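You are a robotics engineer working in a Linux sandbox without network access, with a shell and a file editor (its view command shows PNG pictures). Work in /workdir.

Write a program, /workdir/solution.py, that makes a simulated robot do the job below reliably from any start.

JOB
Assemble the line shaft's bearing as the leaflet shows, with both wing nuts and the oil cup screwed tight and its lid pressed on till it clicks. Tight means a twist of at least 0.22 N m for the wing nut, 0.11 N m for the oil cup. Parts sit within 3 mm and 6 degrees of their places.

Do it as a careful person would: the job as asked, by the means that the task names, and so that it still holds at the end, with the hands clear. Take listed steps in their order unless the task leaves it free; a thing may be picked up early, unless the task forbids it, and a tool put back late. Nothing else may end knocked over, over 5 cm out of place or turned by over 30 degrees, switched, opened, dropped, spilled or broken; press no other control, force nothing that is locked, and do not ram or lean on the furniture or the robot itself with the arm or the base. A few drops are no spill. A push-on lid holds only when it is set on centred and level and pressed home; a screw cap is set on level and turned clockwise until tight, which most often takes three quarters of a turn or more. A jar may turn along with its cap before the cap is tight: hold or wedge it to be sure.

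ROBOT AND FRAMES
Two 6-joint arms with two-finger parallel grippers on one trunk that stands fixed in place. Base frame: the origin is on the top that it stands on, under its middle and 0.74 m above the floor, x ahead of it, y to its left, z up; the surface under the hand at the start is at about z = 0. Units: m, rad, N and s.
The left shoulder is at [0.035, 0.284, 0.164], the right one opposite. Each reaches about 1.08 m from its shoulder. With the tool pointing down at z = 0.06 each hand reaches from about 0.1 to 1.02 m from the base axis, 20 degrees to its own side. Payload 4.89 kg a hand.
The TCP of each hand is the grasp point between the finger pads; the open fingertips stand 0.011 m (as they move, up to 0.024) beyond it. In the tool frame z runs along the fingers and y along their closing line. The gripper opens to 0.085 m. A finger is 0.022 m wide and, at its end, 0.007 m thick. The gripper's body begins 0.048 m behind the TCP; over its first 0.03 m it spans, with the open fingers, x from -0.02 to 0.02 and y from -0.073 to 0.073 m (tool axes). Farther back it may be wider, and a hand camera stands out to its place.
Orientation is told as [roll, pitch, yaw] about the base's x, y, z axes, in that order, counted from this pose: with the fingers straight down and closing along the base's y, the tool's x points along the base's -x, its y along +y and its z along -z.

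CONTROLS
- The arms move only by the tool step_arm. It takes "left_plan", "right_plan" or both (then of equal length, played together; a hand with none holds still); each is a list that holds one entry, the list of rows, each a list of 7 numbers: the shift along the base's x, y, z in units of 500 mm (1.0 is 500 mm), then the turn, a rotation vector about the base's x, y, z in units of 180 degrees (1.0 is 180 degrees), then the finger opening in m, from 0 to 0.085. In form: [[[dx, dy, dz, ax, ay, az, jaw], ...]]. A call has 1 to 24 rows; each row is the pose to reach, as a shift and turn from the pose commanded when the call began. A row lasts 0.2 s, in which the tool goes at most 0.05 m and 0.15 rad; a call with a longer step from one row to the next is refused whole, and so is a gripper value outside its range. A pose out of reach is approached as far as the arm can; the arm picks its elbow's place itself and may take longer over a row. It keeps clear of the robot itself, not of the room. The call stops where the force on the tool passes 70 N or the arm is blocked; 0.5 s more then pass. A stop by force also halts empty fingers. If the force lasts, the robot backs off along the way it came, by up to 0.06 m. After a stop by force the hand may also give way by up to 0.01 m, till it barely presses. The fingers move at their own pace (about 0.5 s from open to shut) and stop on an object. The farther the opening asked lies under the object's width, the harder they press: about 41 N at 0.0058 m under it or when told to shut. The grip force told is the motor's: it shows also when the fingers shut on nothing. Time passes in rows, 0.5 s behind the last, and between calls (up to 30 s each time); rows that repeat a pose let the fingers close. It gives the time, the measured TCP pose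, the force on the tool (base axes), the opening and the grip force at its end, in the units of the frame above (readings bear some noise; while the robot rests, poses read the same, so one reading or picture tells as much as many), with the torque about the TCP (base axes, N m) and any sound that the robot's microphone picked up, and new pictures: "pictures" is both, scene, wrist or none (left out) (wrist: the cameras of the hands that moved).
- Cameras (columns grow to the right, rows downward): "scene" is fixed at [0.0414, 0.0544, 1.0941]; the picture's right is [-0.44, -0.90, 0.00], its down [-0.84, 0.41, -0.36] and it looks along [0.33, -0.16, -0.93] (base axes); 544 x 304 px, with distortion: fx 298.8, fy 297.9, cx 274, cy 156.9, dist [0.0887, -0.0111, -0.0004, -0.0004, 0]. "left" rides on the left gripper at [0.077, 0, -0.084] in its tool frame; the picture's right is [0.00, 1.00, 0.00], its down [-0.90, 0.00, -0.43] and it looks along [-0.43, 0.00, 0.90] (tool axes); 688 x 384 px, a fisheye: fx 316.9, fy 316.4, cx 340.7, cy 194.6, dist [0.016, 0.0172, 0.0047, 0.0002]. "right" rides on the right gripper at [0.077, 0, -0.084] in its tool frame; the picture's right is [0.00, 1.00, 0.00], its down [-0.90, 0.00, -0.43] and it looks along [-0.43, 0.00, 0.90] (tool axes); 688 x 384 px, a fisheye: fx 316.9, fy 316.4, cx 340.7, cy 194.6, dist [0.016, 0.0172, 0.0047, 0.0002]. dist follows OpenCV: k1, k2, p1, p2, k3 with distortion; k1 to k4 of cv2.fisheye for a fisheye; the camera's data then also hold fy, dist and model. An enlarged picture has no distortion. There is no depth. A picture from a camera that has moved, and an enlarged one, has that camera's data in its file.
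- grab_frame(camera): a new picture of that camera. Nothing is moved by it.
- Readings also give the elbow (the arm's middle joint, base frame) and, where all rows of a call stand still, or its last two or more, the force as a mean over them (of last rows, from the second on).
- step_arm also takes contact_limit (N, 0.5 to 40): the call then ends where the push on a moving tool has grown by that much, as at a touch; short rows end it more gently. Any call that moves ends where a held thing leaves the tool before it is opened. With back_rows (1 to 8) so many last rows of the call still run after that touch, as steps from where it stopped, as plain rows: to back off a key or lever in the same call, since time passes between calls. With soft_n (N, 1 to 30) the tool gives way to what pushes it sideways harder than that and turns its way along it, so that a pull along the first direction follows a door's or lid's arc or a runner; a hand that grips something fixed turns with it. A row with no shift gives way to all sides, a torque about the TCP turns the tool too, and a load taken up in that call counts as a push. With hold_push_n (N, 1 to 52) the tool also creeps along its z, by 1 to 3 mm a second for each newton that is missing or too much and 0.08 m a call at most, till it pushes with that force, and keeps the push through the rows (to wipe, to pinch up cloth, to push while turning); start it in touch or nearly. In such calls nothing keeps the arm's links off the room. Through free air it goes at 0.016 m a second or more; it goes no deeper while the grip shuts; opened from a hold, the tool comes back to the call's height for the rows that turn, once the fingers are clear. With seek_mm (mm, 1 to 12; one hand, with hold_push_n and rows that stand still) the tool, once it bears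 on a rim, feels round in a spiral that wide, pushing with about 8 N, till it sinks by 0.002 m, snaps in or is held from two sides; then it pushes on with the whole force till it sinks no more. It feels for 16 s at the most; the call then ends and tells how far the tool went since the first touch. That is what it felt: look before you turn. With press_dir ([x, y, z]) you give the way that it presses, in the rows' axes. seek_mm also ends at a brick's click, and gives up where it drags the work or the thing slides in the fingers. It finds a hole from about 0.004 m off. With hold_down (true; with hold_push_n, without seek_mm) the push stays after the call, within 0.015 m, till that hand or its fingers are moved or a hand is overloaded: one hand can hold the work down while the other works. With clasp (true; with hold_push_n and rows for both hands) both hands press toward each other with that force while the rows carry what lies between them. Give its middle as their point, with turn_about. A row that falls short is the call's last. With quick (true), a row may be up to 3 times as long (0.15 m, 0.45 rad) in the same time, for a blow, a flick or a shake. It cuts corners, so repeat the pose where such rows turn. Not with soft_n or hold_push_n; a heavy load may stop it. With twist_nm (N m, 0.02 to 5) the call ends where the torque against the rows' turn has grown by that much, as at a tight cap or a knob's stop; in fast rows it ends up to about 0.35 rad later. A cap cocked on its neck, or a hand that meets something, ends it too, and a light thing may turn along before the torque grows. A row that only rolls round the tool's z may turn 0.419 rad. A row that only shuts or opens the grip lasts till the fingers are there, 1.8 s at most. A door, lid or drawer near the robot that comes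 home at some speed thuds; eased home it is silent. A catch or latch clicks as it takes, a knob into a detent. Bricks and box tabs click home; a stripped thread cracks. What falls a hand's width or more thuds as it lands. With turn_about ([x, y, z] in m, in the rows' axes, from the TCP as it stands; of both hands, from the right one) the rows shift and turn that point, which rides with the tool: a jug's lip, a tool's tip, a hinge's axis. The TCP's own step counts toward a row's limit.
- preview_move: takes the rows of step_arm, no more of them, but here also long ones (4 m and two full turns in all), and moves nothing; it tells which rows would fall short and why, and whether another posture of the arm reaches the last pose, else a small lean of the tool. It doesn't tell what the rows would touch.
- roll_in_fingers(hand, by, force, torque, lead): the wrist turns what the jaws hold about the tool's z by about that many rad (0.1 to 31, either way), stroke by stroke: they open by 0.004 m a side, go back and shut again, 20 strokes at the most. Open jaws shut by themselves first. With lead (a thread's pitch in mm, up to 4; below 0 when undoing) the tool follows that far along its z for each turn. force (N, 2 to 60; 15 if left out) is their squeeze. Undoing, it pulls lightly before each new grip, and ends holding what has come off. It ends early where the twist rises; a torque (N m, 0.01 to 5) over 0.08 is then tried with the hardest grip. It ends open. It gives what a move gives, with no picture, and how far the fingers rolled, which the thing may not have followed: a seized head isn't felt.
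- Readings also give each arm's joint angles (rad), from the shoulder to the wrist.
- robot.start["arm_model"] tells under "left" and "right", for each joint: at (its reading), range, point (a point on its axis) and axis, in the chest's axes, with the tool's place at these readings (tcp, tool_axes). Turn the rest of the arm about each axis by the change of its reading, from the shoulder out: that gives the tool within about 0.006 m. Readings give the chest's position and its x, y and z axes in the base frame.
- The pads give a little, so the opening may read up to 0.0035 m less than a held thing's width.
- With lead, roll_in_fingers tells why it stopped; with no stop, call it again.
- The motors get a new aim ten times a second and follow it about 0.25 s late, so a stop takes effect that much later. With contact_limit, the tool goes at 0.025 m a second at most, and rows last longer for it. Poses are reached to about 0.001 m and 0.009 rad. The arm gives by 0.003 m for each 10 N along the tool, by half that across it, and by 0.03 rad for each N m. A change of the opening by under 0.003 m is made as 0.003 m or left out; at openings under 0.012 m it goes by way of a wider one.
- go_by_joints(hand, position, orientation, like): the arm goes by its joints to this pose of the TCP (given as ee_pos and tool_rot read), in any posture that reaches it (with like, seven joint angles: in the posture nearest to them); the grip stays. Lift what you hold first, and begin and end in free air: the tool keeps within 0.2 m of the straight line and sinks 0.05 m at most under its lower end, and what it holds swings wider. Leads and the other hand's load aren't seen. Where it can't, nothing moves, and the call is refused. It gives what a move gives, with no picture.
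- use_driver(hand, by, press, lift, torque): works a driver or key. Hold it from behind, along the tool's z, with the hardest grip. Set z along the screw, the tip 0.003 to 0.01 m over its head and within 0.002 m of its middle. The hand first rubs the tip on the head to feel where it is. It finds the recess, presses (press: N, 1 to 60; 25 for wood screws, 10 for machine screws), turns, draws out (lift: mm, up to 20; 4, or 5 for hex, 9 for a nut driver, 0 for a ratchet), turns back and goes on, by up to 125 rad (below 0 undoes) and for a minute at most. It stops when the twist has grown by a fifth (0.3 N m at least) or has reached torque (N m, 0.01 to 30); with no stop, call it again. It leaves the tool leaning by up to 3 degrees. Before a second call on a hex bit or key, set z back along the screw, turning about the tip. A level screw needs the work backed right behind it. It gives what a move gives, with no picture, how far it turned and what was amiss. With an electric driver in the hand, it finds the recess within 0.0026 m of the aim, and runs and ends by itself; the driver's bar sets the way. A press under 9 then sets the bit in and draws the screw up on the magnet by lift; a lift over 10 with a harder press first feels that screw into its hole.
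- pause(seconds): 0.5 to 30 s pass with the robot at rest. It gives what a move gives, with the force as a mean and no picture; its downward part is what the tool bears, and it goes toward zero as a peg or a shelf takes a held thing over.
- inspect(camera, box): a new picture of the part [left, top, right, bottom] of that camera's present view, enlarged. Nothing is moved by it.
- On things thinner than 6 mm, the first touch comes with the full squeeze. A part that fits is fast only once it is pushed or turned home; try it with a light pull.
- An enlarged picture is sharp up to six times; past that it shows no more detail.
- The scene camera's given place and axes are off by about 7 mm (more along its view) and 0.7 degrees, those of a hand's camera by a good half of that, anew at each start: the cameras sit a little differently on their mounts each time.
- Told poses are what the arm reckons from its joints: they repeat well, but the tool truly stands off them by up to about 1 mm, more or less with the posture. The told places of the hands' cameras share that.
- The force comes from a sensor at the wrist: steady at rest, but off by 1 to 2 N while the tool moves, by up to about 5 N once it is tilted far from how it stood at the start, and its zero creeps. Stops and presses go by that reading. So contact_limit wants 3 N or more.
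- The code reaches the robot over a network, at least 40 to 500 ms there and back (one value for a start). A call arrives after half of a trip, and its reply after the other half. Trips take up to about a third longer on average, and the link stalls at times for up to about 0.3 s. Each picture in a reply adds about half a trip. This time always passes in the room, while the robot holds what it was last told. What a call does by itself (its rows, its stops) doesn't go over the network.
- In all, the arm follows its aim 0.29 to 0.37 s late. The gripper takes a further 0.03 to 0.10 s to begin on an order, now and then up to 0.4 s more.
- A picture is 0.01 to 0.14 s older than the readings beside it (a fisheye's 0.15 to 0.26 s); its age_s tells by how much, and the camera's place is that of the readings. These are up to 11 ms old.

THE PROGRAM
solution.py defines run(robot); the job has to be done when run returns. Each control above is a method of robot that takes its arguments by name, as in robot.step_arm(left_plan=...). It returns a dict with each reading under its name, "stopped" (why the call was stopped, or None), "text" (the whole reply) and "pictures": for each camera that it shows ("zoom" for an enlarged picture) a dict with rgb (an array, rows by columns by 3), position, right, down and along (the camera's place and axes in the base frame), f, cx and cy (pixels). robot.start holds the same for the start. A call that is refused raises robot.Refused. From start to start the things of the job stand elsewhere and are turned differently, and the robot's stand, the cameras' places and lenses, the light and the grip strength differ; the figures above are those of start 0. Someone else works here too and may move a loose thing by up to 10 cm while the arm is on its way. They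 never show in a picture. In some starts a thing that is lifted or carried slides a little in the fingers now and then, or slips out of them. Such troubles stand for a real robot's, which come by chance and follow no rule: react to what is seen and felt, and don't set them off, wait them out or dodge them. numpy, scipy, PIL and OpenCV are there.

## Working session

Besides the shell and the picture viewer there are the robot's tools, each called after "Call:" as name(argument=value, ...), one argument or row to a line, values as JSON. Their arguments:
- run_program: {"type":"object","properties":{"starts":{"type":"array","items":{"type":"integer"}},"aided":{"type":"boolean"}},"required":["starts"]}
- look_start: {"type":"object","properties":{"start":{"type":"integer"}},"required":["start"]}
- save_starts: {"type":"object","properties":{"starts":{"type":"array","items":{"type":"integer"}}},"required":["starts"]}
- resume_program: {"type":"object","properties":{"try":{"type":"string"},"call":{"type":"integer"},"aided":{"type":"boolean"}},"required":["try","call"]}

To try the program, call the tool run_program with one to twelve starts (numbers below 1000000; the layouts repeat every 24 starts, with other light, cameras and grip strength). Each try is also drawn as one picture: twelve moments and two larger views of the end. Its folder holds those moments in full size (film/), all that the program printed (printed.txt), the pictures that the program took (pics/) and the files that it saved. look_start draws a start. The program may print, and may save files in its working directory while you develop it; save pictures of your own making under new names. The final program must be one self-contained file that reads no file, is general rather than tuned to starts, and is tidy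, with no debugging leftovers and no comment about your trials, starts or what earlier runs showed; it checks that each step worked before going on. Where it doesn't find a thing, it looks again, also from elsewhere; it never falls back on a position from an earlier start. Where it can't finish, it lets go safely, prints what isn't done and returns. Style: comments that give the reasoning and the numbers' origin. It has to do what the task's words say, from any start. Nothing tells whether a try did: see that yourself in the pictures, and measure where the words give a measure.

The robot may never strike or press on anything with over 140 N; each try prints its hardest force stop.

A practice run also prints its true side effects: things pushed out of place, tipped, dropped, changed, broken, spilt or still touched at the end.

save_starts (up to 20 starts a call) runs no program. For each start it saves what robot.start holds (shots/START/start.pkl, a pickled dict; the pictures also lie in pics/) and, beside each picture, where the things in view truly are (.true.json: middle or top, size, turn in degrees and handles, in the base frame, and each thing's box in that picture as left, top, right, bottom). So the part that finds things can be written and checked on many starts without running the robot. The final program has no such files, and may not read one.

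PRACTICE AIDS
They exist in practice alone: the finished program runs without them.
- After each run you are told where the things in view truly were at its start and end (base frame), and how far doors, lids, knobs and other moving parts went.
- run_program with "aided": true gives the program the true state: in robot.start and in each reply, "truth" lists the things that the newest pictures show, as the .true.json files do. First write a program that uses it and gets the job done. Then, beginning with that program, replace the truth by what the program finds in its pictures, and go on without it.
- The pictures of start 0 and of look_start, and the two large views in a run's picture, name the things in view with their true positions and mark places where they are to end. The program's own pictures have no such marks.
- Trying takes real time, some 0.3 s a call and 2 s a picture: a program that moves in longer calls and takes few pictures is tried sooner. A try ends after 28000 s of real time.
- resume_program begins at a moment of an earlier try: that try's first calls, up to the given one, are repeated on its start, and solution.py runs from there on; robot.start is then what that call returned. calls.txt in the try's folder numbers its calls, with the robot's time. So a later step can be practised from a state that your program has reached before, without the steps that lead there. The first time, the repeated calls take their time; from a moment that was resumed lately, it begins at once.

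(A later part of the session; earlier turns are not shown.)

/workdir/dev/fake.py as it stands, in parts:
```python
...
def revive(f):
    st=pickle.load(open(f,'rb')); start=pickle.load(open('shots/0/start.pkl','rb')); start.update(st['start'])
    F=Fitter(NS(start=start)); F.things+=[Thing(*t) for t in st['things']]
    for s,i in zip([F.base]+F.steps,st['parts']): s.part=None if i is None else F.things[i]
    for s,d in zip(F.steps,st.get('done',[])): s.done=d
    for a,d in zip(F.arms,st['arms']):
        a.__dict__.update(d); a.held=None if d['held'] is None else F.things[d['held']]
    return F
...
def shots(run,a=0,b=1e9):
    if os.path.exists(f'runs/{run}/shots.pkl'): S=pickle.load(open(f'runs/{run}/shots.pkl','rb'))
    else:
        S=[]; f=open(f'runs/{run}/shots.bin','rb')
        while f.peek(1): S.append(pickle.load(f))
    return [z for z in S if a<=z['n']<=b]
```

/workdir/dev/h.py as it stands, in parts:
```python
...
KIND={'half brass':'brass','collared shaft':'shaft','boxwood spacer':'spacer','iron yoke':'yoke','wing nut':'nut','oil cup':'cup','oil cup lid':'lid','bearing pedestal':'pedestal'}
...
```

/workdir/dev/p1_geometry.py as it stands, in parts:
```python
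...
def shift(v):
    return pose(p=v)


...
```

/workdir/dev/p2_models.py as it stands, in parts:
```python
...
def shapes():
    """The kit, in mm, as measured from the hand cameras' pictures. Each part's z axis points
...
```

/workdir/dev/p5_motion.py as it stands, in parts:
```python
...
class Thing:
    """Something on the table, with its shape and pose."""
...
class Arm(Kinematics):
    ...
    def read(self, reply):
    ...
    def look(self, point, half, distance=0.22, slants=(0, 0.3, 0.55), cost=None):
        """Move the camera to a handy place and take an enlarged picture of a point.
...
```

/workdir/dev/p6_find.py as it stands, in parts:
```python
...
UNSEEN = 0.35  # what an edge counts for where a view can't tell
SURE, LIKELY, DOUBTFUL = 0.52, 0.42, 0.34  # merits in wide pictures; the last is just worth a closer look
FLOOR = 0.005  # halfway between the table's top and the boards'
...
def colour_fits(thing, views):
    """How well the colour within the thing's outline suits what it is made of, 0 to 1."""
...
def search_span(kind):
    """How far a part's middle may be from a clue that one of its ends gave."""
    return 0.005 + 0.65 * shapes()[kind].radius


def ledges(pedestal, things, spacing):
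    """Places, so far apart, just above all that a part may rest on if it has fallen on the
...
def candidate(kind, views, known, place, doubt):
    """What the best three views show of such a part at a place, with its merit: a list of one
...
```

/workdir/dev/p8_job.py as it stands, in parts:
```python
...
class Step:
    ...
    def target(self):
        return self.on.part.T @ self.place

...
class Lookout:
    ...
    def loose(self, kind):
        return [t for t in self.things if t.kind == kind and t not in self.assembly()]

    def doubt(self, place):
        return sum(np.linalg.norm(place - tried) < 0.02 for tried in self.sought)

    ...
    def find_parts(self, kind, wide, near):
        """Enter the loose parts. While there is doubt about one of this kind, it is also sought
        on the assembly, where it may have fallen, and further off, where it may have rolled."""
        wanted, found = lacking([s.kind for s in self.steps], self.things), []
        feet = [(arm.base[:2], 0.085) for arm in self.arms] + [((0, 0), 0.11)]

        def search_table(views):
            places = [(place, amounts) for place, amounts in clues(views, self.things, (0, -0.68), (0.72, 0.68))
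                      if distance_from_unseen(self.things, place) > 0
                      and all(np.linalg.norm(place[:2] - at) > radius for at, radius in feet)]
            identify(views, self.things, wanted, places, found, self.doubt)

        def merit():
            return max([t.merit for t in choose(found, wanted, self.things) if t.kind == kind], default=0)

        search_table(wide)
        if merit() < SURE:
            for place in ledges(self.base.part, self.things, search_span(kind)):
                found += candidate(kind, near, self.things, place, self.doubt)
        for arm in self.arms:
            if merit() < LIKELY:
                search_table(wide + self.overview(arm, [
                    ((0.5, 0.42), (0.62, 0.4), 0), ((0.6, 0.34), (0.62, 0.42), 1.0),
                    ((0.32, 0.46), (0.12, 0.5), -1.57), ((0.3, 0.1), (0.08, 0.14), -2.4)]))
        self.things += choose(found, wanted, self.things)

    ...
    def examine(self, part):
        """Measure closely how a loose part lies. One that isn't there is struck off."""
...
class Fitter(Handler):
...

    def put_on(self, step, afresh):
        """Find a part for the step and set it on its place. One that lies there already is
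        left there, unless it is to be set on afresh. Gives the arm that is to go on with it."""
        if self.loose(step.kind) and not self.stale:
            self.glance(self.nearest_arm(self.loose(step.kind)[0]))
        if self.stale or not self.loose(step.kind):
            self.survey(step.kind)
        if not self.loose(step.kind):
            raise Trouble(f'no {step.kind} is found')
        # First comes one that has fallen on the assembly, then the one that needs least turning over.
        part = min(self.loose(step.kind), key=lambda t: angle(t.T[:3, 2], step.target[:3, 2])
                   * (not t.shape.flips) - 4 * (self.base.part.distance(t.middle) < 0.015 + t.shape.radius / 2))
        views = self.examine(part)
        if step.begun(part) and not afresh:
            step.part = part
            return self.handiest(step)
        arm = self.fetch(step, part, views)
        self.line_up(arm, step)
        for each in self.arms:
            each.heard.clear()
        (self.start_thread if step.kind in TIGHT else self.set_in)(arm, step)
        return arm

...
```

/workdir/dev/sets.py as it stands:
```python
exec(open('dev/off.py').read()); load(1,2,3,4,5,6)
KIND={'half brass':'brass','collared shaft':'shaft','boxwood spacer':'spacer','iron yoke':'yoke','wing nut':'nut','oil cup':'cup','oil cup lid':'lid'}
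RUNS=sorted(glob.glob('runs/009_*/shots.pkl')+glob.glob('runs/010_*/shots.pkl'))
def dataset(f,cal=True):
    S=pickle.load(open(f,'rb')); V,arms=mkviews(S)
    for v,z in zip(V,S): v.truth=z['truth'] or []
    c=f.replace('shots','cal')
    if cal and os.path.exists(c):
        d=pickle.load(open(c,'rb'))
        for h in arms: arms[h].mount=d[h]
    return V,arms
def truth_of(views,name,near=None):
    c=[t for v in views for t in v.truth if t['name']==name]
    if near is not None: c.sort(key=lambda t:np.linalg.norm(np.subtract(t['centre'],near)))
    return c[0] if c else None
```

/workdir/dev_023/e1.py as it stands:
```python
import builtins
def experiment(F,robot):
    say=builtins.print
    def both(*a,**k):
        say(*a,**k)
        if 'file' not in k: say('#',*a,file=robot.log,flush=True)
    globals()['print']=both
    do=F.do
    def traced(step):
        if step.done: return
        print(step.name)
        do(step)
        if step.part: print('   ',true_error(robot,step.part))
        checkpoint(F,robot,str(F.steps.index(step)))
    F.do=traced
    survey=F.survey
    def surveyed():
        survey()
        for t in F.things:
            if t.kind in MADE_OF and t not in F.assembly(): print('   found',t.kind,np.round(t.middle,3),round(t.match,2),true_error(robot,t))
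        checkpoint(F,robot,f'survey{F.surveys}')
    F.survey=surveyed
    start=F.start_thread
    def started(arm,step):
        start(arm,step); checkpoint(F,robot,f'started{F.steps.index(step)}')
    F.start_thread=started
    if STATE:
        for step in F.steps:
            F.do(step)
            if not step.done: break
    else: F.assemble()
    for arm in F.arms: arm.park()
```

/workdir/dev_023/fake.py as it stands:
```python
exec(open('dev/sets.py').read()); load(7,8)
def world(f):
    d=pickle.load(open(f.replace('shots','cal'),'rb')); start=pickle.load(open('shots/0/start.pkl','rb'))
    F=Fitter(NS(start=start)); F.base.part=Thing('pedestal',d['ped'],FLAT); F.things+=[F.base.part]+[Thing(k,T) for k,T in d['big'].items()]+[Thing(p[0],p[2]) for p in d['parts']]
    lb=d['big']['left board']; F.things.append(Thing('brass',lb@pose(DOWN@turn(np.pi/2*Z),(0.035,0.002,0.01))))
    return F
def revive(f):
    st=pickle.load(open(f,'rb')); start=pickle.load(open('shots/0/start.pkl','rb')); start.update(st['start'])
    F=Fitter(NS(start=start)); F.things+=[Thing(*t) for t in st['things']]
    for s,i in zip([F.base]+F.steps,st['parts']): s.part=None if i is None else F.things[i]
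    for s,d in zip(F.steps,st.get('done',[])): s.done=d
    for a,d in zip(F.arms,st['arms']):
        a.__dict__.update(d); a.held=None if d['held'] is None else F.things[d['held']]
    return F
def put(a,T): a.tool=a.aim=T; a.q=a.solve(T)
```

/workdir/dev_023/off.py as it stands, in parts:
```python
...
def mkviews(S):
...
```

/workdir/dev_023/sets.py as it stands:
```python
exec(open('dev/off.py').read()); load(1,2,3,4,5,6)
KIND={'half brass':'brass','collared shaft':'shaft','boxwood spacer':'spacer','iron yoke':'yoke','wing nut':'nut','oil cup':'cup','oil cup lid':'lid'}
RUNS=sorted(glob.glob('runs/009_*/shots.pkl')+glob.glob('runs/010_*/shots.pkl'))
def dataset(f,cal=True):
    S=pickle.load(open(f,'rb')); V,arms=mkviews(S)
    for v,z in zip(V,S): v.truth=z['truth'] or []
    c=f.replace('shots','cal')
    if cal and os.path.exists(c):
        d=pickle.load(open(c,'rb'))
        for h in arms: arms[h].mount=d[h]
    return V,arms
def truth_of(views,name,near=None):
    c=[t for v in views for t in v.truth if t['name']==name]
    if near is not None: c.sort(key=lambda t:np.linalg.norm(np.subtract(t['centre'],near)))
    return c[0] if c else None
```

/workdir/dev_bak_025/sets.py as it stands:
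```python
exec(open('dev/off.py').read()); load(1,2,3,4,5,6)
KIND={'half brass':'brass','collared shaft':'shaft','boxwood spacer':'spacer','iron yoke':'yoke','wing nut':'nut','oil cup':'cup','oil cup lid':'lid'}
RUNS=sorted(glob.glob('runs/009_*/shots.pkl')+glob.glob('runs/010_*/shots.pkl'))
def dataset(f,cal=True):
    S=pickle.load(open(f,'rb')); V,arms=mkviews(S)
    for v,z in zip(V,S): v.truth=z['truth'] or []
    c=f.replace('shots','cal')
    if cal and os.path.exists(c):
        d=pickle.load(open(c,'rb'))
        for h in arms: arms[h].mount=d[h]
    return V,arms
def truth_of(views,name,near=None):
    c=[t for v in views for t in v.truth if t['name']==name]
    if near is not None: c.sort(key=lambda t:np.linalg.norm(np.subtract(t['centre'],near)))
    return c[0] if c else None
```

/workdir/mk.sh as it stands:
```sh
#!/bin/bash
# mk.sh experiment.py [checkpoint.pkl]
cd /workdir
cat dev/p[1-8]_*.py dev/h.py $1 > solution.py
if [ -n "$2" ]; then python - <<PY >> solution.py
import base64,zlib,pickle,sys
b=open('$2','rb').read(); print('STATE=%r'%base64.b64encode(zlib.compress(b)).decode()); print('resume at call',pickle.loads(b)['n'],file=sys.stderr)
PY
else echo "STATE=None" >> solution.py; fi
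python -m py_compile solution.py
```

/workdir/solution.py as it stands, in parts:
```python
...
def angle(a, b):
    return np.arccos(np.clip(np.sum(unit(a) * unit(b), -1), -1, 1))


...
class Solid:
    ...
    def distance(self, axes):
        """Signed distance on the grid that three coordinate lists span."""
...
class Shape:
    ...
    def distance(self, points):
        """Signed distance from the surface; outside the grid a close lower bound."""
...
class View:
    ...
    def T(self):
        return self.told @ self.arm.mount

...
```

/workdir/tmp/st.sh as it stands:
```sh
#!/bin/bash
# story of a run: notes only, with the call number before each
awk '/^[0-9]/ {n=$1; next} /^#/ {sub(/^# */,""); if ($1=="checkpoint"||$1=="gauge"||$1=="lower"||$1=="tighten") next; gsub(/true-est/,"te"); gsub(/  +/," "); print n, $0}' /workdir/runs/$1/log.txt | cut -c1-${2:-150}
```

```bash
cd /workdir && python - <<'E'
def sub(f,a,b,n=1):
    s=open(f).read(); assert s.count(a)>=1,(f,a); assert n!=1 or s.count(a)==1,(f,a,s.count(a)); open(f,'w').write(s.replace(a,b))
sub('dev/p8_job.py','''            for place in ledges(self.base.part, self.things, search_span(kind)):
                found += candidate(kind, near, self.things, place, self.doubt)
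''','''            last = (self.sought or [self.base.part.middle])[-1]
            for place in sorted(ledges(self.base.part, self.things, search_span(kind)),
                                key=lambda p: np.linalg.norm((p - last)[:2])):
                if merit() < CERTAIN:
                    found += candidate(kind, near, self.things, place, self.doubt)
''')
sub('dev/p6_find.py',"SURE, LIKELY, DOUBTFUL = 0.52, 0.42, 0.34  # merits in wide pictures; the last is just worth a closer look",
"# Merits of finds in wide pictures; the last is just worth a closer look.\nCERTAIN, SURE, LIKELY, DOUBTFUL = 0.63, 0.52, 0.42, 0.34")
E
ls runs/023_start101 runs/024_start100 | grep survey
(OMP_NUM_THREADS=1 python tmp/sv.py 025_start{98,102,104,105,111,114,115}:1 > tmp/m1.txt 2>&1 &  OMP_NUM_THREADS=1 python tmp/sv.py 024_start{100,107,108,112,118}:1 023_start{101,103,106,110}:1 > tmp/m2.txt 2>&1; wait); cat tmp/m1.txt tmp/m2.txt
```

```text
cp_survey1.pkl
cp_survey1.pkl
025_start98 survey1 brass 33s [] lack [] yoke:0.75 brass:0.65 lid:0.78 spacer:0.73 spacer:0.72 nut:0.60 brass:0.54 nut:0.60 cup:0.52 shaft:0.44
025_start102 survey1 brass 82s [] lack [] yoke:0.61 spacer:0.71 lid:0.65 spacer:0.68 brass:0.53 shaft:0.47 nut:0.47 brass:0.41 nut:0.41/WRONG[0.26 0.39 0.02] cup:0.40
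025_start104 survey1 brass 46s [] lack [] yoke:0.71 brass:0.63 spacer:0.74 nut:0.62 spacer:0.70 shaft:0.49 brass:0.51 cup:0.56 nut:0.56 lid:0.52
025_start105 survey1 brass 37s [] lack [] yoke:0.66 brass:0.59 lid:0.70 spacer:0.71 spacer:0.68 shaft:0.49 nut:0.54 cup:0.52 brass:0.46 nut:0.49
025_start111 survey1 brass 35s [] lack [] yoke:0.56 spacer:0.78 brass:0.58 spacer:0.73 shaft:0.50 nut:0.55 lid:0.57 brass:0.48 nut:0.49 cup:0.46
025_start114 survey1 brass 33s [] lack [] yoke:0.65 brass:0.63 spacer:0.81 spacer:0.79 shaft:0.53 lid:0.66 nut:0.56 brass:0.50 nut:0.46 cup:0.44
025_start115 survey1 brass 24s [] lack [] yoke:0.64 brass:0.64 spacer:0.80 shaft:0.55 spacer:0.75 lid:0.70 brass:0.55 nut:0.55 nut:0.54 cup:0.47
024_start100 survey1 brass 29s [] lack [] yoke:0.72 brass:0.62 spacer:0.79 lid:0.74 spacer:0.72 shaft:0.51 brass:0.54 nut:0.60 nut:0.59 cup:0.52
024_start107 survey1 brass 190s [] lack [] yoke:0.65 lid:0.66 spacer:0.69 spacer:0.67 brass:0.52 nut:0.57 cup:0.55 shaft:0.46 nut:0.52 brass:0.39
024_start108 survey1 brass 31s [] lack [] yoke:0.71 lid:0.73 spacer:0.76 nut:0.66 nut:0.62 spacer:0.69 brass:0.54 cup:0.58 shaft:0.45 brass:0.45
024_start112 survey1 brass 28s [] lack [] yoke:0.70 brass:0.61 spacer:0.79 shaft:0.52 cup:0.63 spacer:0.70 lid:0.66 nut:0.57 nut:0.57 brass:0.50
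024_start118 survey1 brass 28s [] lack [] yoke:0.70 shaft:0.56 brass:0.59 lid:0.73 spacer:0.76 spacer:0.74 cup:0.57 nut:0.55 nut:0.55 brass:0.47
023_start101 survey1 brass 32s [] lack [] yoke:0.74 lid:0.74 spacer:0.78 spacer:0.77 brass:0.58 nut:0.60 cup:0.59 shaft:0.47 brass:0.50 nut:0.54
023_start103 survey1 brass 34s [] lack [] yoke:0.71 brass:0.61 lid:0.75 spacer:0.78 shaft:0.54 brass:0.54 nut:0.58 spacer:0.66 nut:0.54 cup:0.50
023_start106 survey1 brass 30s [] lack [] yoke:0.71 lid:0.76 spacer:0.79 brass:0.58 shaft:0.53 nut:0.63 nut:0.62 spacer:0.69 cup:0.59 brass:0.49
023_start110 survey1 brass 32s [] lack [] yoke:0.68 lid:0.76 spacer:0.78 brass:0.58 spacer:0.72 brass:0.52 cup:0.58 nut:0.55 shaft:0.44 nut:0.43/WRONG[0.37 0.42 0.02]
```

```bash
cd /workdir && cat > tmp/ex.py <<'E'
exec(open('dev/fake.py').read())
import re
for run in sys.argv[1:]:
    S=shots(run); n=0; ex=[]
    for l in open(f'runs/{run}/log.txt'):
        if l[0].isdigit(): n=int(l.split()[0])
        m=re.match(r'#\s+examine (\w+) [\d.]+ \[([^\]]*)\]',l)
        if m: ex.append((n,m[1],np.array(m[2].split(),float)))
    out=[]
    for n,kind,at in ex:
        Z2=[z for z in S if z['n']<=n][-2:]; V,arms=mkviews(Z2); arms[Z2[0]['hand']].mount=Z2[0]['mount']
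        F=revive(f'runs/{run}/cp_survey1.pkl'); F.things[:]=[Thing(k,T) for k,T in Z2[0]['things']]
        prev=[z for z in S if z['n']<Z2[0]['n']][-1]
        c=[Thing(k,T) for k,T in prev['things'] if k==kind]; c=[t for t in c if np.linalg.norm(t.middle-at)<0.04]
        part=c[0] if c else Thing(kind,shift(at-shapes()[kind].middle))
        F.things.append(part); F.two_looks=lambda *a: V
        seen=[]; bf=best_fit
        try: F.examine(part); ok=True
        except Trouble: ok=False
        tr=[t for z in Z2 for t in z['truth'] or [] if KIND.get(t['name'])==kind]
        err=min([np.linalg.norm(np.array(t['centre'])-part.middle) for t in tr],default=9)
        if ok: out.append(f'{kind}{part.match:.2f}/c{colour_fits(part,V):.2f}'+('' if err<0.005 else f'/PHANTOM@{n}'))
        else: out.append(f'{kind}-rej'+(f'/REAL@{n}' if err<0.012 else ''))
    print(run,' '.join(out),flush=True)
E
(OMP_NUM_THREADS=1 timeout 575 python tmp/ex.py 025_start{96,98,102,104,105} > tmp/m1.txt 2>&1 &  OMP_NUM_THREADS=1 timeout 575 python tmp/ex.py 025_start{111,114,115} 024_start{100,107,108} > tmp/m2.txt 2>&1; wait); cat tmp/m1.txt tmp/m2.txt
```

```text
025_start96 brass0.74/c0.78 brass-rej brass0.77/c0.77 shaft0.66/c0.93 shaft-rej shaft-rej shaft-rej shaft-rej
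025_start98 brass0.80/c0.99 shaft0.71/c0.96 brass0.79/c0.98 brass-rej brass0.78/c0.78 brass0.81/c0.86 spacer0.78/c0.85 spacer-rej spacer0.80/c1.00 spacer0.82/c1.00 yoke0.82/c0.99 yoke0.83/c0.99 nut0.77/c1.00 nut0.77/c1.00
025_start102 brass0.77/c0.99 brass0.72/c0.69 brass0.78/c0.99 shaft0.67/c0.99 brass0.77/c0.95 spacer0.85/c0.79 spacer-rej spacer0.80/c0.99 spacer-rej spacer0.79/c1.00 spacer0.80/c0.96 spacer-rej spacer0.72/c0.99 yoke0.73/c0.96 nut0.75/c0.99 nut0.73/c0.99 nut-rej nut0.70/c0.99 cup0.79/c0.99 cup0.79/c0.99 cup-rej cup-rej cup-rej cup-rej cup-rej
025_start104 brass0.84/c0.88 brass0.84/c0.99 shaft0.70/c0.99 brass0.83/c0.69 brass0.82/c0.85 brass0.81/c0.84 brass-rej brass0.83/c1.00 spacer0.84/c0.94 spacer-rej spacer0.81/c0.96 yoke0.77/c0.99 yoke0.82/c0.99 nut0.78/c0.91 nut0.78/c0.98 nut0.79/c0.95 nut0.76/c0.98 cup0.77/c1.00 lid0.70/c0.81
025_start105 brass0.76/c0.96 shaft0.66/c0.87 shaft-rej shaft0.67/c1.00 shaft-rej shaft0.61/c1.00 brass0.75/c1.00 brass-rej brass0.81/c0.92 brass0.80/c0.99 spacer0.79/c0.99 spacer0.85/c0.88 spacer-rej spacer0.85/c1.00 spacer-rej spacer-rej spacer-rej spacer-rej spacer-rej spacer-rej spacer-rej spacer-rej spacer-rej spacer-rej spacer-rej
025_start111 brass0.80/c0.83 brass0.80/c0.87 shaft0.66/c0.99 brass0.80/c0.91 spacer0.83/c0.76 spacer0.84/c0.78 spacer0.78/c0.99 yoke0.71/c0.98 nut0.71/c0.99 nut0.74/c0.92 nut0.80/c0.94 nut-rej nut0.76/c0.79 nut0.73/c0.57 nut0.76/c0.98 cup0.74/c0.96 cup-rej cup-rej cup-rej cup-rej cup-rej cup-rej cup-rej
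025_start114 brass0.80/c0.93 brass0.83/c0.96 brass-rej brass0.85/c0.98 brass0.81/c0.98 shaft0.72/c0.97 brass0.84/c0.81 brass0.85/c0.98 brass0.72/c0.99/PHANTOM@310 spacer0.85/c0.80 spacer-rej spacer0.83/c0.86 yoke0.76/c1.00 nut0.74/c0.97 nut0.76/c0.97 nut0.78/c0.98 nut0.81/c1.00 cup0.79/c1.00
025_start115 brass0.83/c0.92 shaft0.70/c0.95 shaft-rej shaft0.70/c0.98 shaft0.70/c0.98 shaft0.69/c0.98 brass0.84/c0.97 brass-rej brass0.82/c0.81 brass0.77/c0.94 brass0.77/c0.93 brass0.78/c0.93 brass0.79/c0.93 brass0.78/c0.93 brass0.78/c0.92 brass0.79/c0.91 brass0.79/c0.93 brass0.79/c0.95 brass0.78/c0.91 brass0.78/c0.93
024_start100 brass0.75/c0.87 shaft0.62/c0.92 brass0.76/c0.97 spacer0.85/c0.84 spacer0.75/c0.76 yoke0.76/c1.00 nut0.77/c0.99 nut0.79/c0.98 nut0.79/c0.99 cup0.80/c0.99 lid0.89/c1.00
024_start107 brass0.77/c0.95 shaft0.63/c0.99 brass0.80/c0.94 spacer0.79/c0.85 spacer-rej spacer0.80/c0.99 yoke0.74/c0.95 nut0.82/c0.90 nut0.79/c0.95 nut0.77/c0.80 nut0.82/c0.93 cup0.80/c0.91 lid0.85/c0.98 lid0.86/c0.98 lid0.85/c0.99 lid-rej lid0.62/c0.88
024_start108 brass0.79/c0.98 brass-rej brass0.80/c0.84 shaft0.69/c0.92 brass0.81/c0.93 spacer0.81/c0.79 spacer0.82/c0.67 yoke0.82/c0.99 nut0.81/c0.95 nut0.83/c0.97 cup0.84/c0.98 lid0.85/c1.00 lid0.87/c1.00
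```

```bash
cd /workdir && python - <<'E'
def sub(f,a,b,n=1):
    s=open(f).read(); assert s.count(a)>=1,(f,a); assert n!=1 or s.count(a)==1,(f,a,s.count(a)); open(f,'w').write(s.replace(a,b))
sub('dev/p8_job.py','''        # First comes one that has fallen on the assembly, then the one that needs least turning over.
        part = min(self.loose(step.kind), key=lambda t: angle(t.T[:3, 2], step.target[:3, 2])
                   * (not t.shape.flips) - 4 * (self.base.part.distance(t.middle) < 0.015 + t.shape.radius / 2))
''','''        part = min(self.loose(step.kind), key=lambda t: self.bother(step, t))
''')
sub('dev/p8_job.py','''    def put_on(self, step, afresh):''','''    def bother(self, step, part):
        """Of two like parts, one that has fallen on the assembly comes first; else the one that
        needs less turning over, is seen more clearly and has been tried less."""
        fallen = self.base.part.distance(part.middle) < 0.015 + part.shape.radius / 2
        turned = 0 if part.shape.flips else angle(part.T[:3, 2], step.target[:3, 2])
        return turned - 4 * fallen - 3 * part.match + 0.5 * self.doubt(part.middle)

    def put_on(self, step, afresh):''')
E
cat dev/e1.py dev/e3.py > tmp/e.py; printf 'def experiment(F,robot):\n    trace(F,robot); inject(F,robot); whole(F,robot)\n' >> tmp/e.py; ./mk.sh tmp/e.py; python -m pyflakes solution.py 2>/dev/null | head
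```

```text
(no output)
```

Call:
run_program(
  starts=[120,121,123,133,137,140,141,143],
  aided=true,
)

```text
start 120: the program ran to its end; ended at 2755 s after 1269 calls; force stops 0; side effects: none; picture: runs/026_start120/film.png
truly, at the start (base frame, m): bearing pedestal middle [0.287, 0.049, 0.05], turned -165.0 degrees; half brass middle [0.205, 0.323, 0.013], turned 172.0 degrees; half brass middle [0.362, 0.288, 0.023], turned 81.0 degrees; collared shaft middle [0.342, 0.15, 0.019], turned 103.0 degrees; boxwood spacer middle [0.42, 0.197, 0.013], turned 55.0 degrees; boxwood spacer middle [0.431, 0.323, 0.016], turned -121.0 degrees; iron yoke middle [0.321, -0.396, 0.026], turned -178.0 degrees; wing nut middle [0.318, -0.195, 0.017], turned 79.0 degrees; wing nut middle [0.209, -0.2, 0.007], turned -112.0 degrees; oil cup middle [0.211, -0.274, 0.014], turned 154.0 degrees; oil cup lid middle [0.317, -0.251, 0.022], turned 163.0 degrees; bearing leaflet middle [0.569, 0.021, 0.133], turned -92.0 degrees; right bearing board middle [0.334, -0.272, 0.01], turned -88.0 degrees; left bearing board middle [0.327, 0.291, 0.015], turned -99.0 degrees
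truly, at the end (base frame, m): bearing pedestal middle [0.287, 0.049, 0.05], turned -165.0 degrees; half brass middle [0.287, 0.049, 0.053], turned -165.0 degrees; half brass middle [0.287, 0.049, 0.078], turned -166.0 degrees; collared shaft middle [0.287, 0.05, 0.065], turned 15.0 degrees; boxwood spacer middle [0.346, 0.065, 0.072], turned 61.0 degrees; boxwood spacer middle [0.229, 0.034, 0.072], turned -42.0 degrees; iron yoke middle [0.287, 0.049, 0.097], turned -165.0 degrees; wing nut middle [0.229, 0.034, 0.102], turned 47.0 degrees; wing nut middle [0.345, 0.065, 0.102], turned 148.0 degrees; oil cup middle [0.287, 0.049, 0.13], turned 83.0 degrees; oil cup lid middle [0.287, 0.049, 0.155], turned 179.0 degrees; new carrot seed tin middle [0.42, -0.73, 0.141], turned -74.0 degrees; stone dish middle [0.23, -0.75, 0.146], turned -14.0 degrees; left bearing board middle [0.327, 0.292, 0.015], turned -98.0 degrees; right bearing board middle [0.334, -0.272, 0.01], turned -88.0 degrees
truly, parts that move: cabbage seed drawer slides from 0 (shut) to 195 (open) mm: 0 at the start, 0 to 0 on the way, 0 at the end
UNDONE []
peak MB 574 real 3320 sim 2754.6 pictures 233

start 121: the program ran to its end; ended at 2924 s after 950 calls; force stops 0; side effects: none; picture: runs/026_start121/film.png
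truly, at the start (base frame, m): bearing pedestal middle [0.226, 0.044, 0.05], turned -128.0 degrees; half brass middle [0.235, 0.232, 0.018], turned -74.0 degrees; half brass middle [0.365, 0.337, 0.023], turned 90.0 degrees; collared shaft middle [0.37, 0.273, 0.029], turned -90.0 degrees; boxwood spacer middle [0.316, 0.218, 0.012], turned -20.0 degrees; boxwood spacer middle [0.259, 0.345, 0.016], turned -56.0 degrees; iron yoke middle [0.267, -0.221, 0.03], turned 51.0 degrees; wing nut middle [0.389, -0.091, 0.009], turned 13.0 degrees; wing nut middle [0.403, -0.338, 0.007], turned -180.0 degrees; oil cup middle [0.503, -0.299, 0.015], turned -48.0 degrees; oil cup lid middle [0.323, -0.336, 0.015], turned -74.0 degrees; bearing leaflet middle [0.583, 0.117, 0.133], turned -92.0 degrees; left bearing board middle [0.33, 0.335, 0.015], turned -90.0 degrees; lantern leaflet middle [0.941, 0.32, 0.133], turned 90.0 degrees; right bearing board middle [0.33, -0.215, 0.01], turned -90.0 degrees
truly, at the end (base frame, m): bearing pedestal middle [0.226, 0.044, 0.05], turned -128.0 degrees; half brass middle [0.222, 0.04, 0.056], turned -128.0 degrees; half brass middle [0.365, 0.337, 0.023], turned 90.0 degrees; collared shaft middle [0.293, 0.027, 0.044], turned -108.0 degrees; boxwood spacer middle [0.316, 0.218, 0.012], turned -21.0 degrees; boxwood spacer middle [0.259, 0.345, 0.016], turned -55.0 degrees; iron yoke middle [0.267, -0.221, 0.03], turned 51.0 degrees; wing nut middle [0.389, -0.091, 0.009], turned 13.0 degrees; wing nut middle [0.403, -0.338, 0.007], turned -180.0 degrees; oil cup middle [0.503, -0.299, 0.015], turned -48.0 degrees; oil cup lid middle [0.323, -0.336, 0.015], turned -74.0 degrees; new carrot seed tin middle [0.42, -0.68, 0.141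], turned -74.0 degrees; stone dish middle [0.23, -0.7, 0.146], turned -14.0 degrees; left bearing board middle [0.33, 0.335, 0.015], turned -90.0 degrees; right bearing board middle [0.33, -0.215, 0.01], turned -90.0 degrees
truly, parts that move: cabbage seed drawer slides from 0 (shut) to 195 (open) mm: 0 at the start, 0 to 0 on the way, 0 at the end
UNDONE ['shaft', 'upper half brass', 'first spacer', 'second spacer', 'yoke', 'first wing nut', 'second wing nut', 'oil cup', 'lid']
peak MB 580 real 3934 sim 2924.2 pictures 282

start 123: the program ran to its end; ended at 3845 s after 1842 calls; force stops 0; side effects: none; picture: runs/026_start123/film.png
truly, at the start (base frame, m): bearing pedestal middle [0.238, 0.049, 0.05], turned 171.0 degrees; half brass middle [0.252, 0.235, 0.023], turned -130.0 degrees; half brass middle [0.365, 0.337, 0.023], turned 90.0 degrees; collared shaft middle [0.441, 0.446, 0.018], turned 12.0 degrees; boxwood spacer middle [0.253, 0.359, 0.016], turned -153.0 degrees; boxwood spacer middle [0.211, 0.443, 0.006], turned 23.0 degrees; iron yoke middle [0.214, -0.112, 0.027], turned -151.0 degrees; wing nut middle [0.357, -0.224, 0.017], turned -109.0 degrees; wing nut middle [0.419, -0.093, 0.017], turned 123.0 degrees; oil cup middle [0.324, -0.309, 0.014], turned -169.0 degrees; oil cup lid middle [0.443, -0.223, 0.012], turned 21.0 degrees; bearing leaflet middle [0.607, 0.075, 0.133], turned -85.0 degrees; left bearing board middle [0.33, 0.335, 0.015], turned -90.0 degrees; right bearing board middle [0.329, -0.178, 0.01], turned -95.0 degrees
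truly, at the end (base frame, m): bearing pedestal middle [0.238, 0.049, 0.05], turned 171.0 degrees; half brass middle [0.238, 0.049, 0.053], turned 171.0 degrees; half brass middle [0.238, 0.05, 0.078], turned 172.0 degrees; collared shaft middle [0.238, 0.049, 0.065], turned 171.0 degrees; boxwood spacer middle [0.297, 0.04, 0.072], turned 157.0 degrees; boxwood spacer middle [0.179, 0.059, 0.072], turned -37.0 degrees; iron yoke middle [0.238, 0.05, 0.097], turned 171.0 degrees; wing nut middle [0.297, 0.04, 0.102], turned -124.0 degrees; wing nut middle [0.179, 0.059, 0.102], turned 44.0 degrees; oil cup middle [0.238, 0.05, 0.13], turned -103.0 degrees; oil cup lid middle [0.238, 0.05, 0.155], turned -56.0 degrees; new carrot seed tin middle [0.42, -0.68, 0.141], turned -74.0 degrees; stone dish middle [0.23, -0.7, 0.146], turned -14.0 degrees; left bearing board middle [0.33, 0.335, 0.015], turned -90.0 degrees; cabbage seed drawer middle [0.372, -0.735, -0.037], slid to 0.0 (shut 0.0, open 0.195)
truly, parts that move: cabbage seed drawer slides from 0 (shut) to 195 (open) mm: 0 at the start, 0 to 0 on the way, 0 at the end
UNDONE []
peak MB 586 real 4348 sim 3845.1 pictures 365

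start 133: the program ran to its end; ended at 3635 s after 1729 calls; force stops 0; side effects: none; picture: runs/026_start133/film.png
truly, at the start (base frame, m): bearing pedestal middle [0.242, 0.066, 0.05], turned -93.0 degrees; half brass middle [0.2, 0.458, 0.018], turned -149.0 degrees; half brass middle [0.315, 0.337, 0.023], turned 90.0 degrees; collared shaft middle [0.334, 0.197, 0.018], turned 81.0 degrees; boxwood spacer middle [0.171, 0.252, 0.012], turned 152.0 degrees; boxwood spacer middle [0.397, 0.425, 0.006], turned 56.0 degrees; iron yoke middle [0.234, -0.258, 0.03], turned -15.0 degrees; wing nut middle [0.359, -0.092, 0.009], turned -99.0 degrees; wing nut middle [0.3, -0.338, 0.011], turned -18.0 degrees; oil cup middle [0.459, -0.282, 0.015], turned 151.0 degrees; oil cup lid middle [0.286, -0.151, 0.022], turned -127.0 degrees; bearing leaflet middle [0.546, 0.052, 0.133], turned -99.0 degrees; left bearing board middle [0.28, 0.335, 0.015], turned -90.0 degrees
truly, at the end (base frame, m): bearing pedestal middle [0.242, 0.066, 0.05], turned -92.0 degrees; half brass middle [0.242, 0.067, 0.078], turned 88.0 degrees; half brass middle [0.242, 0.066, 0.053], turned 88.0 degrees; collared shaft middle [0.242, 0.066, 0.065], turned 88.0 degrees; boxwood spacer middle [0.239, 0.007, 0.072], turned 119.0 degrees; boxwood spacer middle [0.245, 0.126, 0.072], turned -107.0 degrees; iron yoke middle [0.242, 0.067, 0.097], turned 87.0 degrees; wing nut middle [0.239, 0.006, 0.102], turned -130.0 degrees; wing nut middle [0.244, 0.126, 0.102], turned -120.0 degrees; oil cup middle [0.242, 0.067, 0.13], turned 91.0 degrees; oil cup lid middle [0.242, 0.067, 0.155], turned -55.0 degrees; new carrot seed tin middle [0.37, -0.68, 0.141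], turned -74.0 degrees; stone dish middle [0.18, -0.7, 0.146], turned -14.0 degrees; left bearing board middle [0.28, 0.335, 0.015], turned -90.0 degrees; right bearing board middle [0.28, -0.215, 0.01], turned -90.0 degrees; cabbage seed drawer middle [0.322, -0.735, -0.037], slid to 0.0 (shut 0.0, open 0.195)
truly, parts that move: cabbage seed drawer slides from 0 (shut) to 195 (open) mm: 0 at the start, 0 to 0 on the way, 0 at the end
UNDONE []
peak MB 582 real 3994 sim 3635.4 pictures 355

start 137: the program ran to its end; ended at 2772 s after 1218 calls; force stops 0; side effects: none; picture: runs/026_start137/film.png
truly, at the start (base frame, m): bearing pedestal middle [0.317, 0.027, 0.05], turned 174.0 degrees; half brass middle [0.339, 0.426, 0.023], turned 65.0 degrees; half brass middle [0.365, 0.337, 0.023], turned 90.0 degrees; collared shaft middle [0.367, 0.213, 0.023], turned 139.0 degrees; boxwood spacer middle [0.451, 0.383, 0.006], turned -58.0 degrees; boxwood spacer middle [0.216, 0.339, 0.012], turned 92.0 degrees; iron yoke middle [0.219, -0.323, 0.027], turned -31.0 degrees; wing nut middle [0.356, -0.15, 0.017], turned -131.0 degrees; wing nut middle [0.436, -0.139, 0.011], turned 121.0 degrees; oil cup middle [0.372, -0.32, 0.025], turned -127.0 degrees; oil cup lid middle [0.414, -0.245, 0.022], turned -104.0 degrees; bearing leaflet middle [0.572, 0.036, 0.133], turned -92.0 degrees; left bearing board middle [0.33, 0.335, 0.015], turned -90.0 degrees; right bearing board middle [0.336, -0.241, 0.01], turned -83.0 degrees
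truly, at the end (base frame, m): bearing pedestal middle [0.317, 0.027, 0.05], turned 174.0 degrees; half brass middle [0.317, 0.028, 0.053], turned 174.0 degrees; half brass middle [0.317, 0.028, 0.078], turned 174.0 degrees; collared shaft middle [0.317, 0.028, 0.065], turned -6.0 degrees; boxwood spacer middle [0.377, 0.022, 0.072], turned -175.0 degrees; boxwood spacer middle [0.258, 0.034, 0.072], turned 23.0 degrees; iron yoke middle [0.317, 0.028, 0.097], turned -6.0 degrees; wing nut middle [0.376, 0.021, 0.102], turned -119.0 degrees; wing nut middle [0.257, 0.034, 0.102], turned -30.0 degrees; oil cup middle [0.317, 0.028, 0.13], turned -10.0 degrees; oil cup lid middle [0.317, 0.028, 0.155], turned -111.0 degrees; new carrot seed tin middle [0.42, -0.68, 0.141], turned -74.0 degrees; stone dish middle [0.23, -0.7, 0.146], turned -14.0 degrees; left bearing board middle [0.33, 0.335, 0.015], turned -90.0 degrees; right bearing board middle [0.336, -0.241, 0.01], turned -83.0 degrees; cabbage seed drawer middle [0.372, -0.735, -0.037], slid to 0.0 (shut 0.0, open 0.195)
truly, parts that move: cabbage seed drawer slides from 0 (shut) to 195 (open) mm: 0 at the start, 0 to 0 on the way, 0 at the end
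UNDONE []
peak MB 573 real 2956 sim 2772.1 pictures 219

start 140: the program ran to its end; ended at 2519 s after 1169 calls; force stops 0; side effects: none; picture: runs/026_start140/film.png
truly, at the start (base frame, m): bearing pedestal middle [0.253, 0.008, 0.05], turned -85.0 degrees; half brass middle [0.164, 0.203, 0.018], turned 88.0 degrees; half brass middle [0.321, 0.289, 0.023], turned 91.0 degrees; collared shaft middle [0.482, 0.38, 0.018], turned 14.0 degrees; boxwood spacer middle [0.192, 0.365, 0.016], turned 87.0 degrees; boxwood spacer middle [0.194, 0.255, 0.016], turned -177.0 degrees; iron yoke middle [0.215, -0.365, 0.03], turned 146.0 degrees; wing nut middle [0.393, -0.171, 0.011], turned 113.0 degrees; wing nut middle [0.401, -0.298, 0.007], turned 154.0 degrees; oil cup middle [0.301, -0.231, 0.025], turned -30.0 degrees; oil cup lid middle [0.235, -0.206, 0.022], turned -50.0 degrees; bearing leaflet middle [0.525, -0.02, 0.133], turned -94.0 degrees; right bearing board middle [0.28, -0.265, 0.01], turned -90.0 degrees; left bearing board middle [0.286, 0.286, 0.015], turned -89.0 degrees
truly, at the end (base frame, m): bearing pedestal middle [0.253, 0.008, 0.05], turned -85.0 degrees; half brass middle [0.253, 0.008, 0.053], turned 95.0 degrees; half brass middle [0.253, 0.008, 0.078], turned 95.0 degrees; collared shaft middle [0.253, 0.008, 0.065], turned -85.0 degrees; boxwood spacer middle [0.258, -0.053, 0.072], turned -162.0 degrees; boxwood spacer middle [0.249, 0.067, 0.072], turned 153.0 degrees; iron yoke middle [0.253, 0.007, 0.097], turned 94.0 degrees; wing nut middle [0.248, 0.068, 0.102], turned -129.0 degrees; wing nut middle [0.258, -0.052, 0.102], turned -131.0 degrees; oil cup middle [0.253, 0.007, 0.13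], turned -11.0 degrees; oil cup lid middle [0.253, 0.007, 0.155], turned -111.0 degrees; new carrot seed tin middle [0.37, -0.73, 0.141], turned -74.0 degrees; stone dish middle [0.18, -0.75, 0.146], turned -14.0 degrees; left bearing board middle [0.286, 0.286, 0.015], turned -89.0 degrees; right bearing board middle [0.28, -0.265, 0.01], turned -90.0 degrees
truly, parts that move: cabbage seed drawer slides from 0 (shut) to 195 (open) mm: 0 at the start, 0 to 0 on the way, 0 at the end
UNDONE []
peak MB 572 real 2601 sim 2518.7 pictures 209

start 141: the program ran to its end; ended at 3888 s after 1623 calls; force stops 0; side effects: none; picture: runs/026_start141/film.png
truly, at the start (base frame, m): bearing pedestal middle [0.303, -0.055, 0.05], turned 34.0 degrees; half brass middle [0.387, 0.366, 0.016], turned 94.0 degrees; half brass middle [0.365, 0.237, 0.023], turned 90.0 degrees; collared shaft middle [0.257, 0.342, 0.023], turned -164.0 degrees; boxwood spacer middle [0.436, 0.276, 0.013], turned -71.0 degrees; boxwood spacer middle [0.371, 0.107, 0.006], turned -174.0 degrees; iron yoke middle [0.219, -0.23, 0.028], turned 2.0 degrees; wing nut middle [0.273, -0.407, 0.017], turned -167.0 degrees; wing nut middle [0.407, -0.422, 0.016], turned 38.0 degrees; oil cup middle [0.429, -0.241, 0.025], turned 99.0 degrees; oil cup lid middle [0.27, -0.319, 0.022], turned -8.0 degrees; bearing leaflet middle [0.575, -0.141, 0.133], turned -90.0 degrees; right bearing board middle [0.33, -0.315, 0.01], turned -90.0 degrees; left bearing board middle [0.33, 0.235, 0.015], turned -90.0 degrees; lantern leaflet middle [0.941, 0.22, 0.133], turned 90.0 degrees
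truly, at the end (base frame, m): bearing pedestal middle [0.303, -0.055, 0.05], turned 34.0 degrees; half brass middle [0.303, -0.055, 0.053], turned -146.0 degrees; half brass middle [0.303, -0.055, 0.078], turned -146.0 degrees; collared shaft middle [0.303, -0.055, 0.065], turned 34.0 degrees; boxwood spacer middle [0.253, -0.088, 0.072], turned -136.0 degrees; boxwood spacer middle [0.353, -0.022, 0.072], turned 155.0 degrees; iron yoke middle [0.303, -0.056, 0.097], turned 34.0 degrees; wing nut middle [0.253, -0.088, 0.102], turned -135.0 degrees; wing nut middle [0.353, -0.021, 0.102], turned 56.0 degrees; oil cup middle [0.303, -0.056, 0.13], turned -15.0 degrees; oil cup lid middle [0.303, -0.056, 0.155], turned -167.0 degrees; new carrot seed tin middle [0.42, -0.78, 0.141], turned -74.0 degrees; stone dish middle [0.23, -0.8, 0.146], turned -14.0 degrees; right bearing board middle [0.33, -0.315, 0.01], turned -90.0 degrees; left bearing board middle [0.33, 0.235, 0.015], turned -90.0 degrees
truly, parts that move: cabbage seed drawer slides from 0 (shut) to 195 (open) mm: 0 at the start, 0 to 0 on the way, 0 at the end
UNDONE []
peak MB 578 real 3865 sim 3887.7 pictures 332

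start 143: the program ran to its end; ended at 2596 s after 1142 calls; force stops 0; side effects: none; picture: runs/026_start143/film.png
truly, at the start (base frame, m): bearing pedestal middle [0.24, -0.049, 0.05], turned -137.0 degrees; half brass middle [0.444, 0.354, 0.013], turned 30.0 degrees; half brass middle [0.366, 0.242, 0.023], turned 90.0 degrees; collared shaft middle [0.371, 0.178, 0.029], turned -90.0 degrees; boxwood spacer middle [0.21, 0.362, 0.006], turned -176.0 degrees; boxwood spacer middle [0.281, 0.162, 0.016], turned -61.0 degrees; iron yoke middle [0.308, -0.384, 0.03], turned 94.0 degrees; wing nut middle [0.422, -0.246, 0.017], turned 35.0 degrees; wing nut middle [0.348, -0.271, 0.017], turned -103.0 degrees; oil cup middle [0.407, -0.413, 0.025], turned 133.0 degrees; oil cup lid middle [0.224, -0.362, 0.015], turned -45.0 degrees; bearing leaflet middle [0.567, 0.059, 0.133], turned -93.0 degrees; right bearing board middle [0.337, -0.309, 0.01], turned -90.0 degrees; new carrot seed tin middle [0.42, -0.78, 0.141], turned -74.0 degrees; left bearing board middle [0.331, 0.24, 0.015], turned -90.0 degrees
truly, at the end (base frame, m): bearing pedestal middle [0.24, -0.048, 0.05], turned -137.0 degrees; half brass middle [0.24, -0.048, 0.053], turned -137.0 degrees; half brass middle [0.24, -0.048, 0.078], turned -137.0 degrees; collared shaft middle [0.239, -0.048, 0.065], turned -137.0 degrees; boxwood spacer middle [0.283, -0.007, 0.072], turned 133.0 degrees; boxwood spacer middle [0.196, -0.089, 0.072], turned 45.0 degrees; iron yoke middle [0.239, -0.049, 0.097], turned -137.0 degrees; wing nut middle [0.283, -0.007, 0.102], turned -126.0 degrees; wing nut middle [0.196, -0.09, 0.102], turned 9.0 degrees; oil cup middle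 [0.239, -0.049, 0.13], turned -18.0 degrees; oil cup lid middle [0.239, -0.049, 0.155], turned -82.0 degrees; new carrot seed tin middle [0.42, -0.78, 0.141], turned -74.0 degrees; stone dish middle [0.23, -0.8, 0.146], turned -14.0 degrees; right bearing board middle [0.337, -0.309, 0.01], turned -90.0 degrees; left bearing board middle [0.331, 0.24, 0.015], turned -90.0 degrees
UNDONE []
peak MB 578 real 2547 sim 2595.7 pictures 199
```

```bash
cd /workdir
tmp/st.sh 026_start121 150 | tail -n +12
```

```text
55 examine brass 0.81 [0.2361 0.2325 0.0182] 13.0 te [-1.1 -0.5 -0.2] tilt 12 yaw -74.0
55 plan ('left', 2.5, 0.052, 0.003, None)
86 inspect 0.75 0.79 [0.5, 0.5, 11.0] te [-0.9 -0.2 -0.4] tilt 0 yaw -128.0
86 ==== shaft
95 examine shaft 0.67 [0.3714 0.2735 0.0299] 90.0 te [-1.4 -0.5 -0.9] tilt 3 yaw -90.0
95 plan ('left', 1.21, 0.025, 0.006, None)
106 INJECT drop shaft [0.245 0.057 0.172] in pedestal frame [ 0.021 -0.006 0.171]
108 shaft: the shaft has slipped out
117 examine shaft 0.67 [0.2449 0.0574 0.0757] 90.0 te [ 48.1 -30.4 -31.7] tilt 46 yaw -108.0
117 shaft: the shaft is not where it was
186 shaft: no shaft is found
260 shaft: no shaft is found
335 shaft: no shaft is found
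405 shaft: no shaft is found
479 shaft: no shaft is found
554 shaft: no shaft is found
624 shaft: no shaft is found
670 found shaft [0.294 0.027 0.045] 0.66 te [-0.9 0.2 -0.9] tilt 46 yaw -108.0
677 examine shaft 0.66 [0.2939 0.0268 0.0449] 50.0 te [-0.9 0.2 -0.9] tilt 46 yaw -108.0
677 shaft: the shaft is not where it was
750 shaft: no shaft is found
820 shaft: no shaft is found
895 shaft: no shaft is found
942 found shaft [0.294 0.026 0.045] 0.56 te [-1.1 0.5 -0.7] tilt 46 yaw -108.0
949 examine shaft 0.64 [0.2941 0.0265 0.0447] 50.0 te [-1.1 0.5 -0.7] tilt 46 yaw -108.0
949 shaft: the shaft is not where it was
950 UNDONE ['shaft', 'upper half brass', 'first spacer', 'second spacer', 'yoke', 'first wing nut', 'second wing nut', 'oil cup', 'lid']
950 peak MB 580
950 real 3934 sim 2924.2 pictures 282
```

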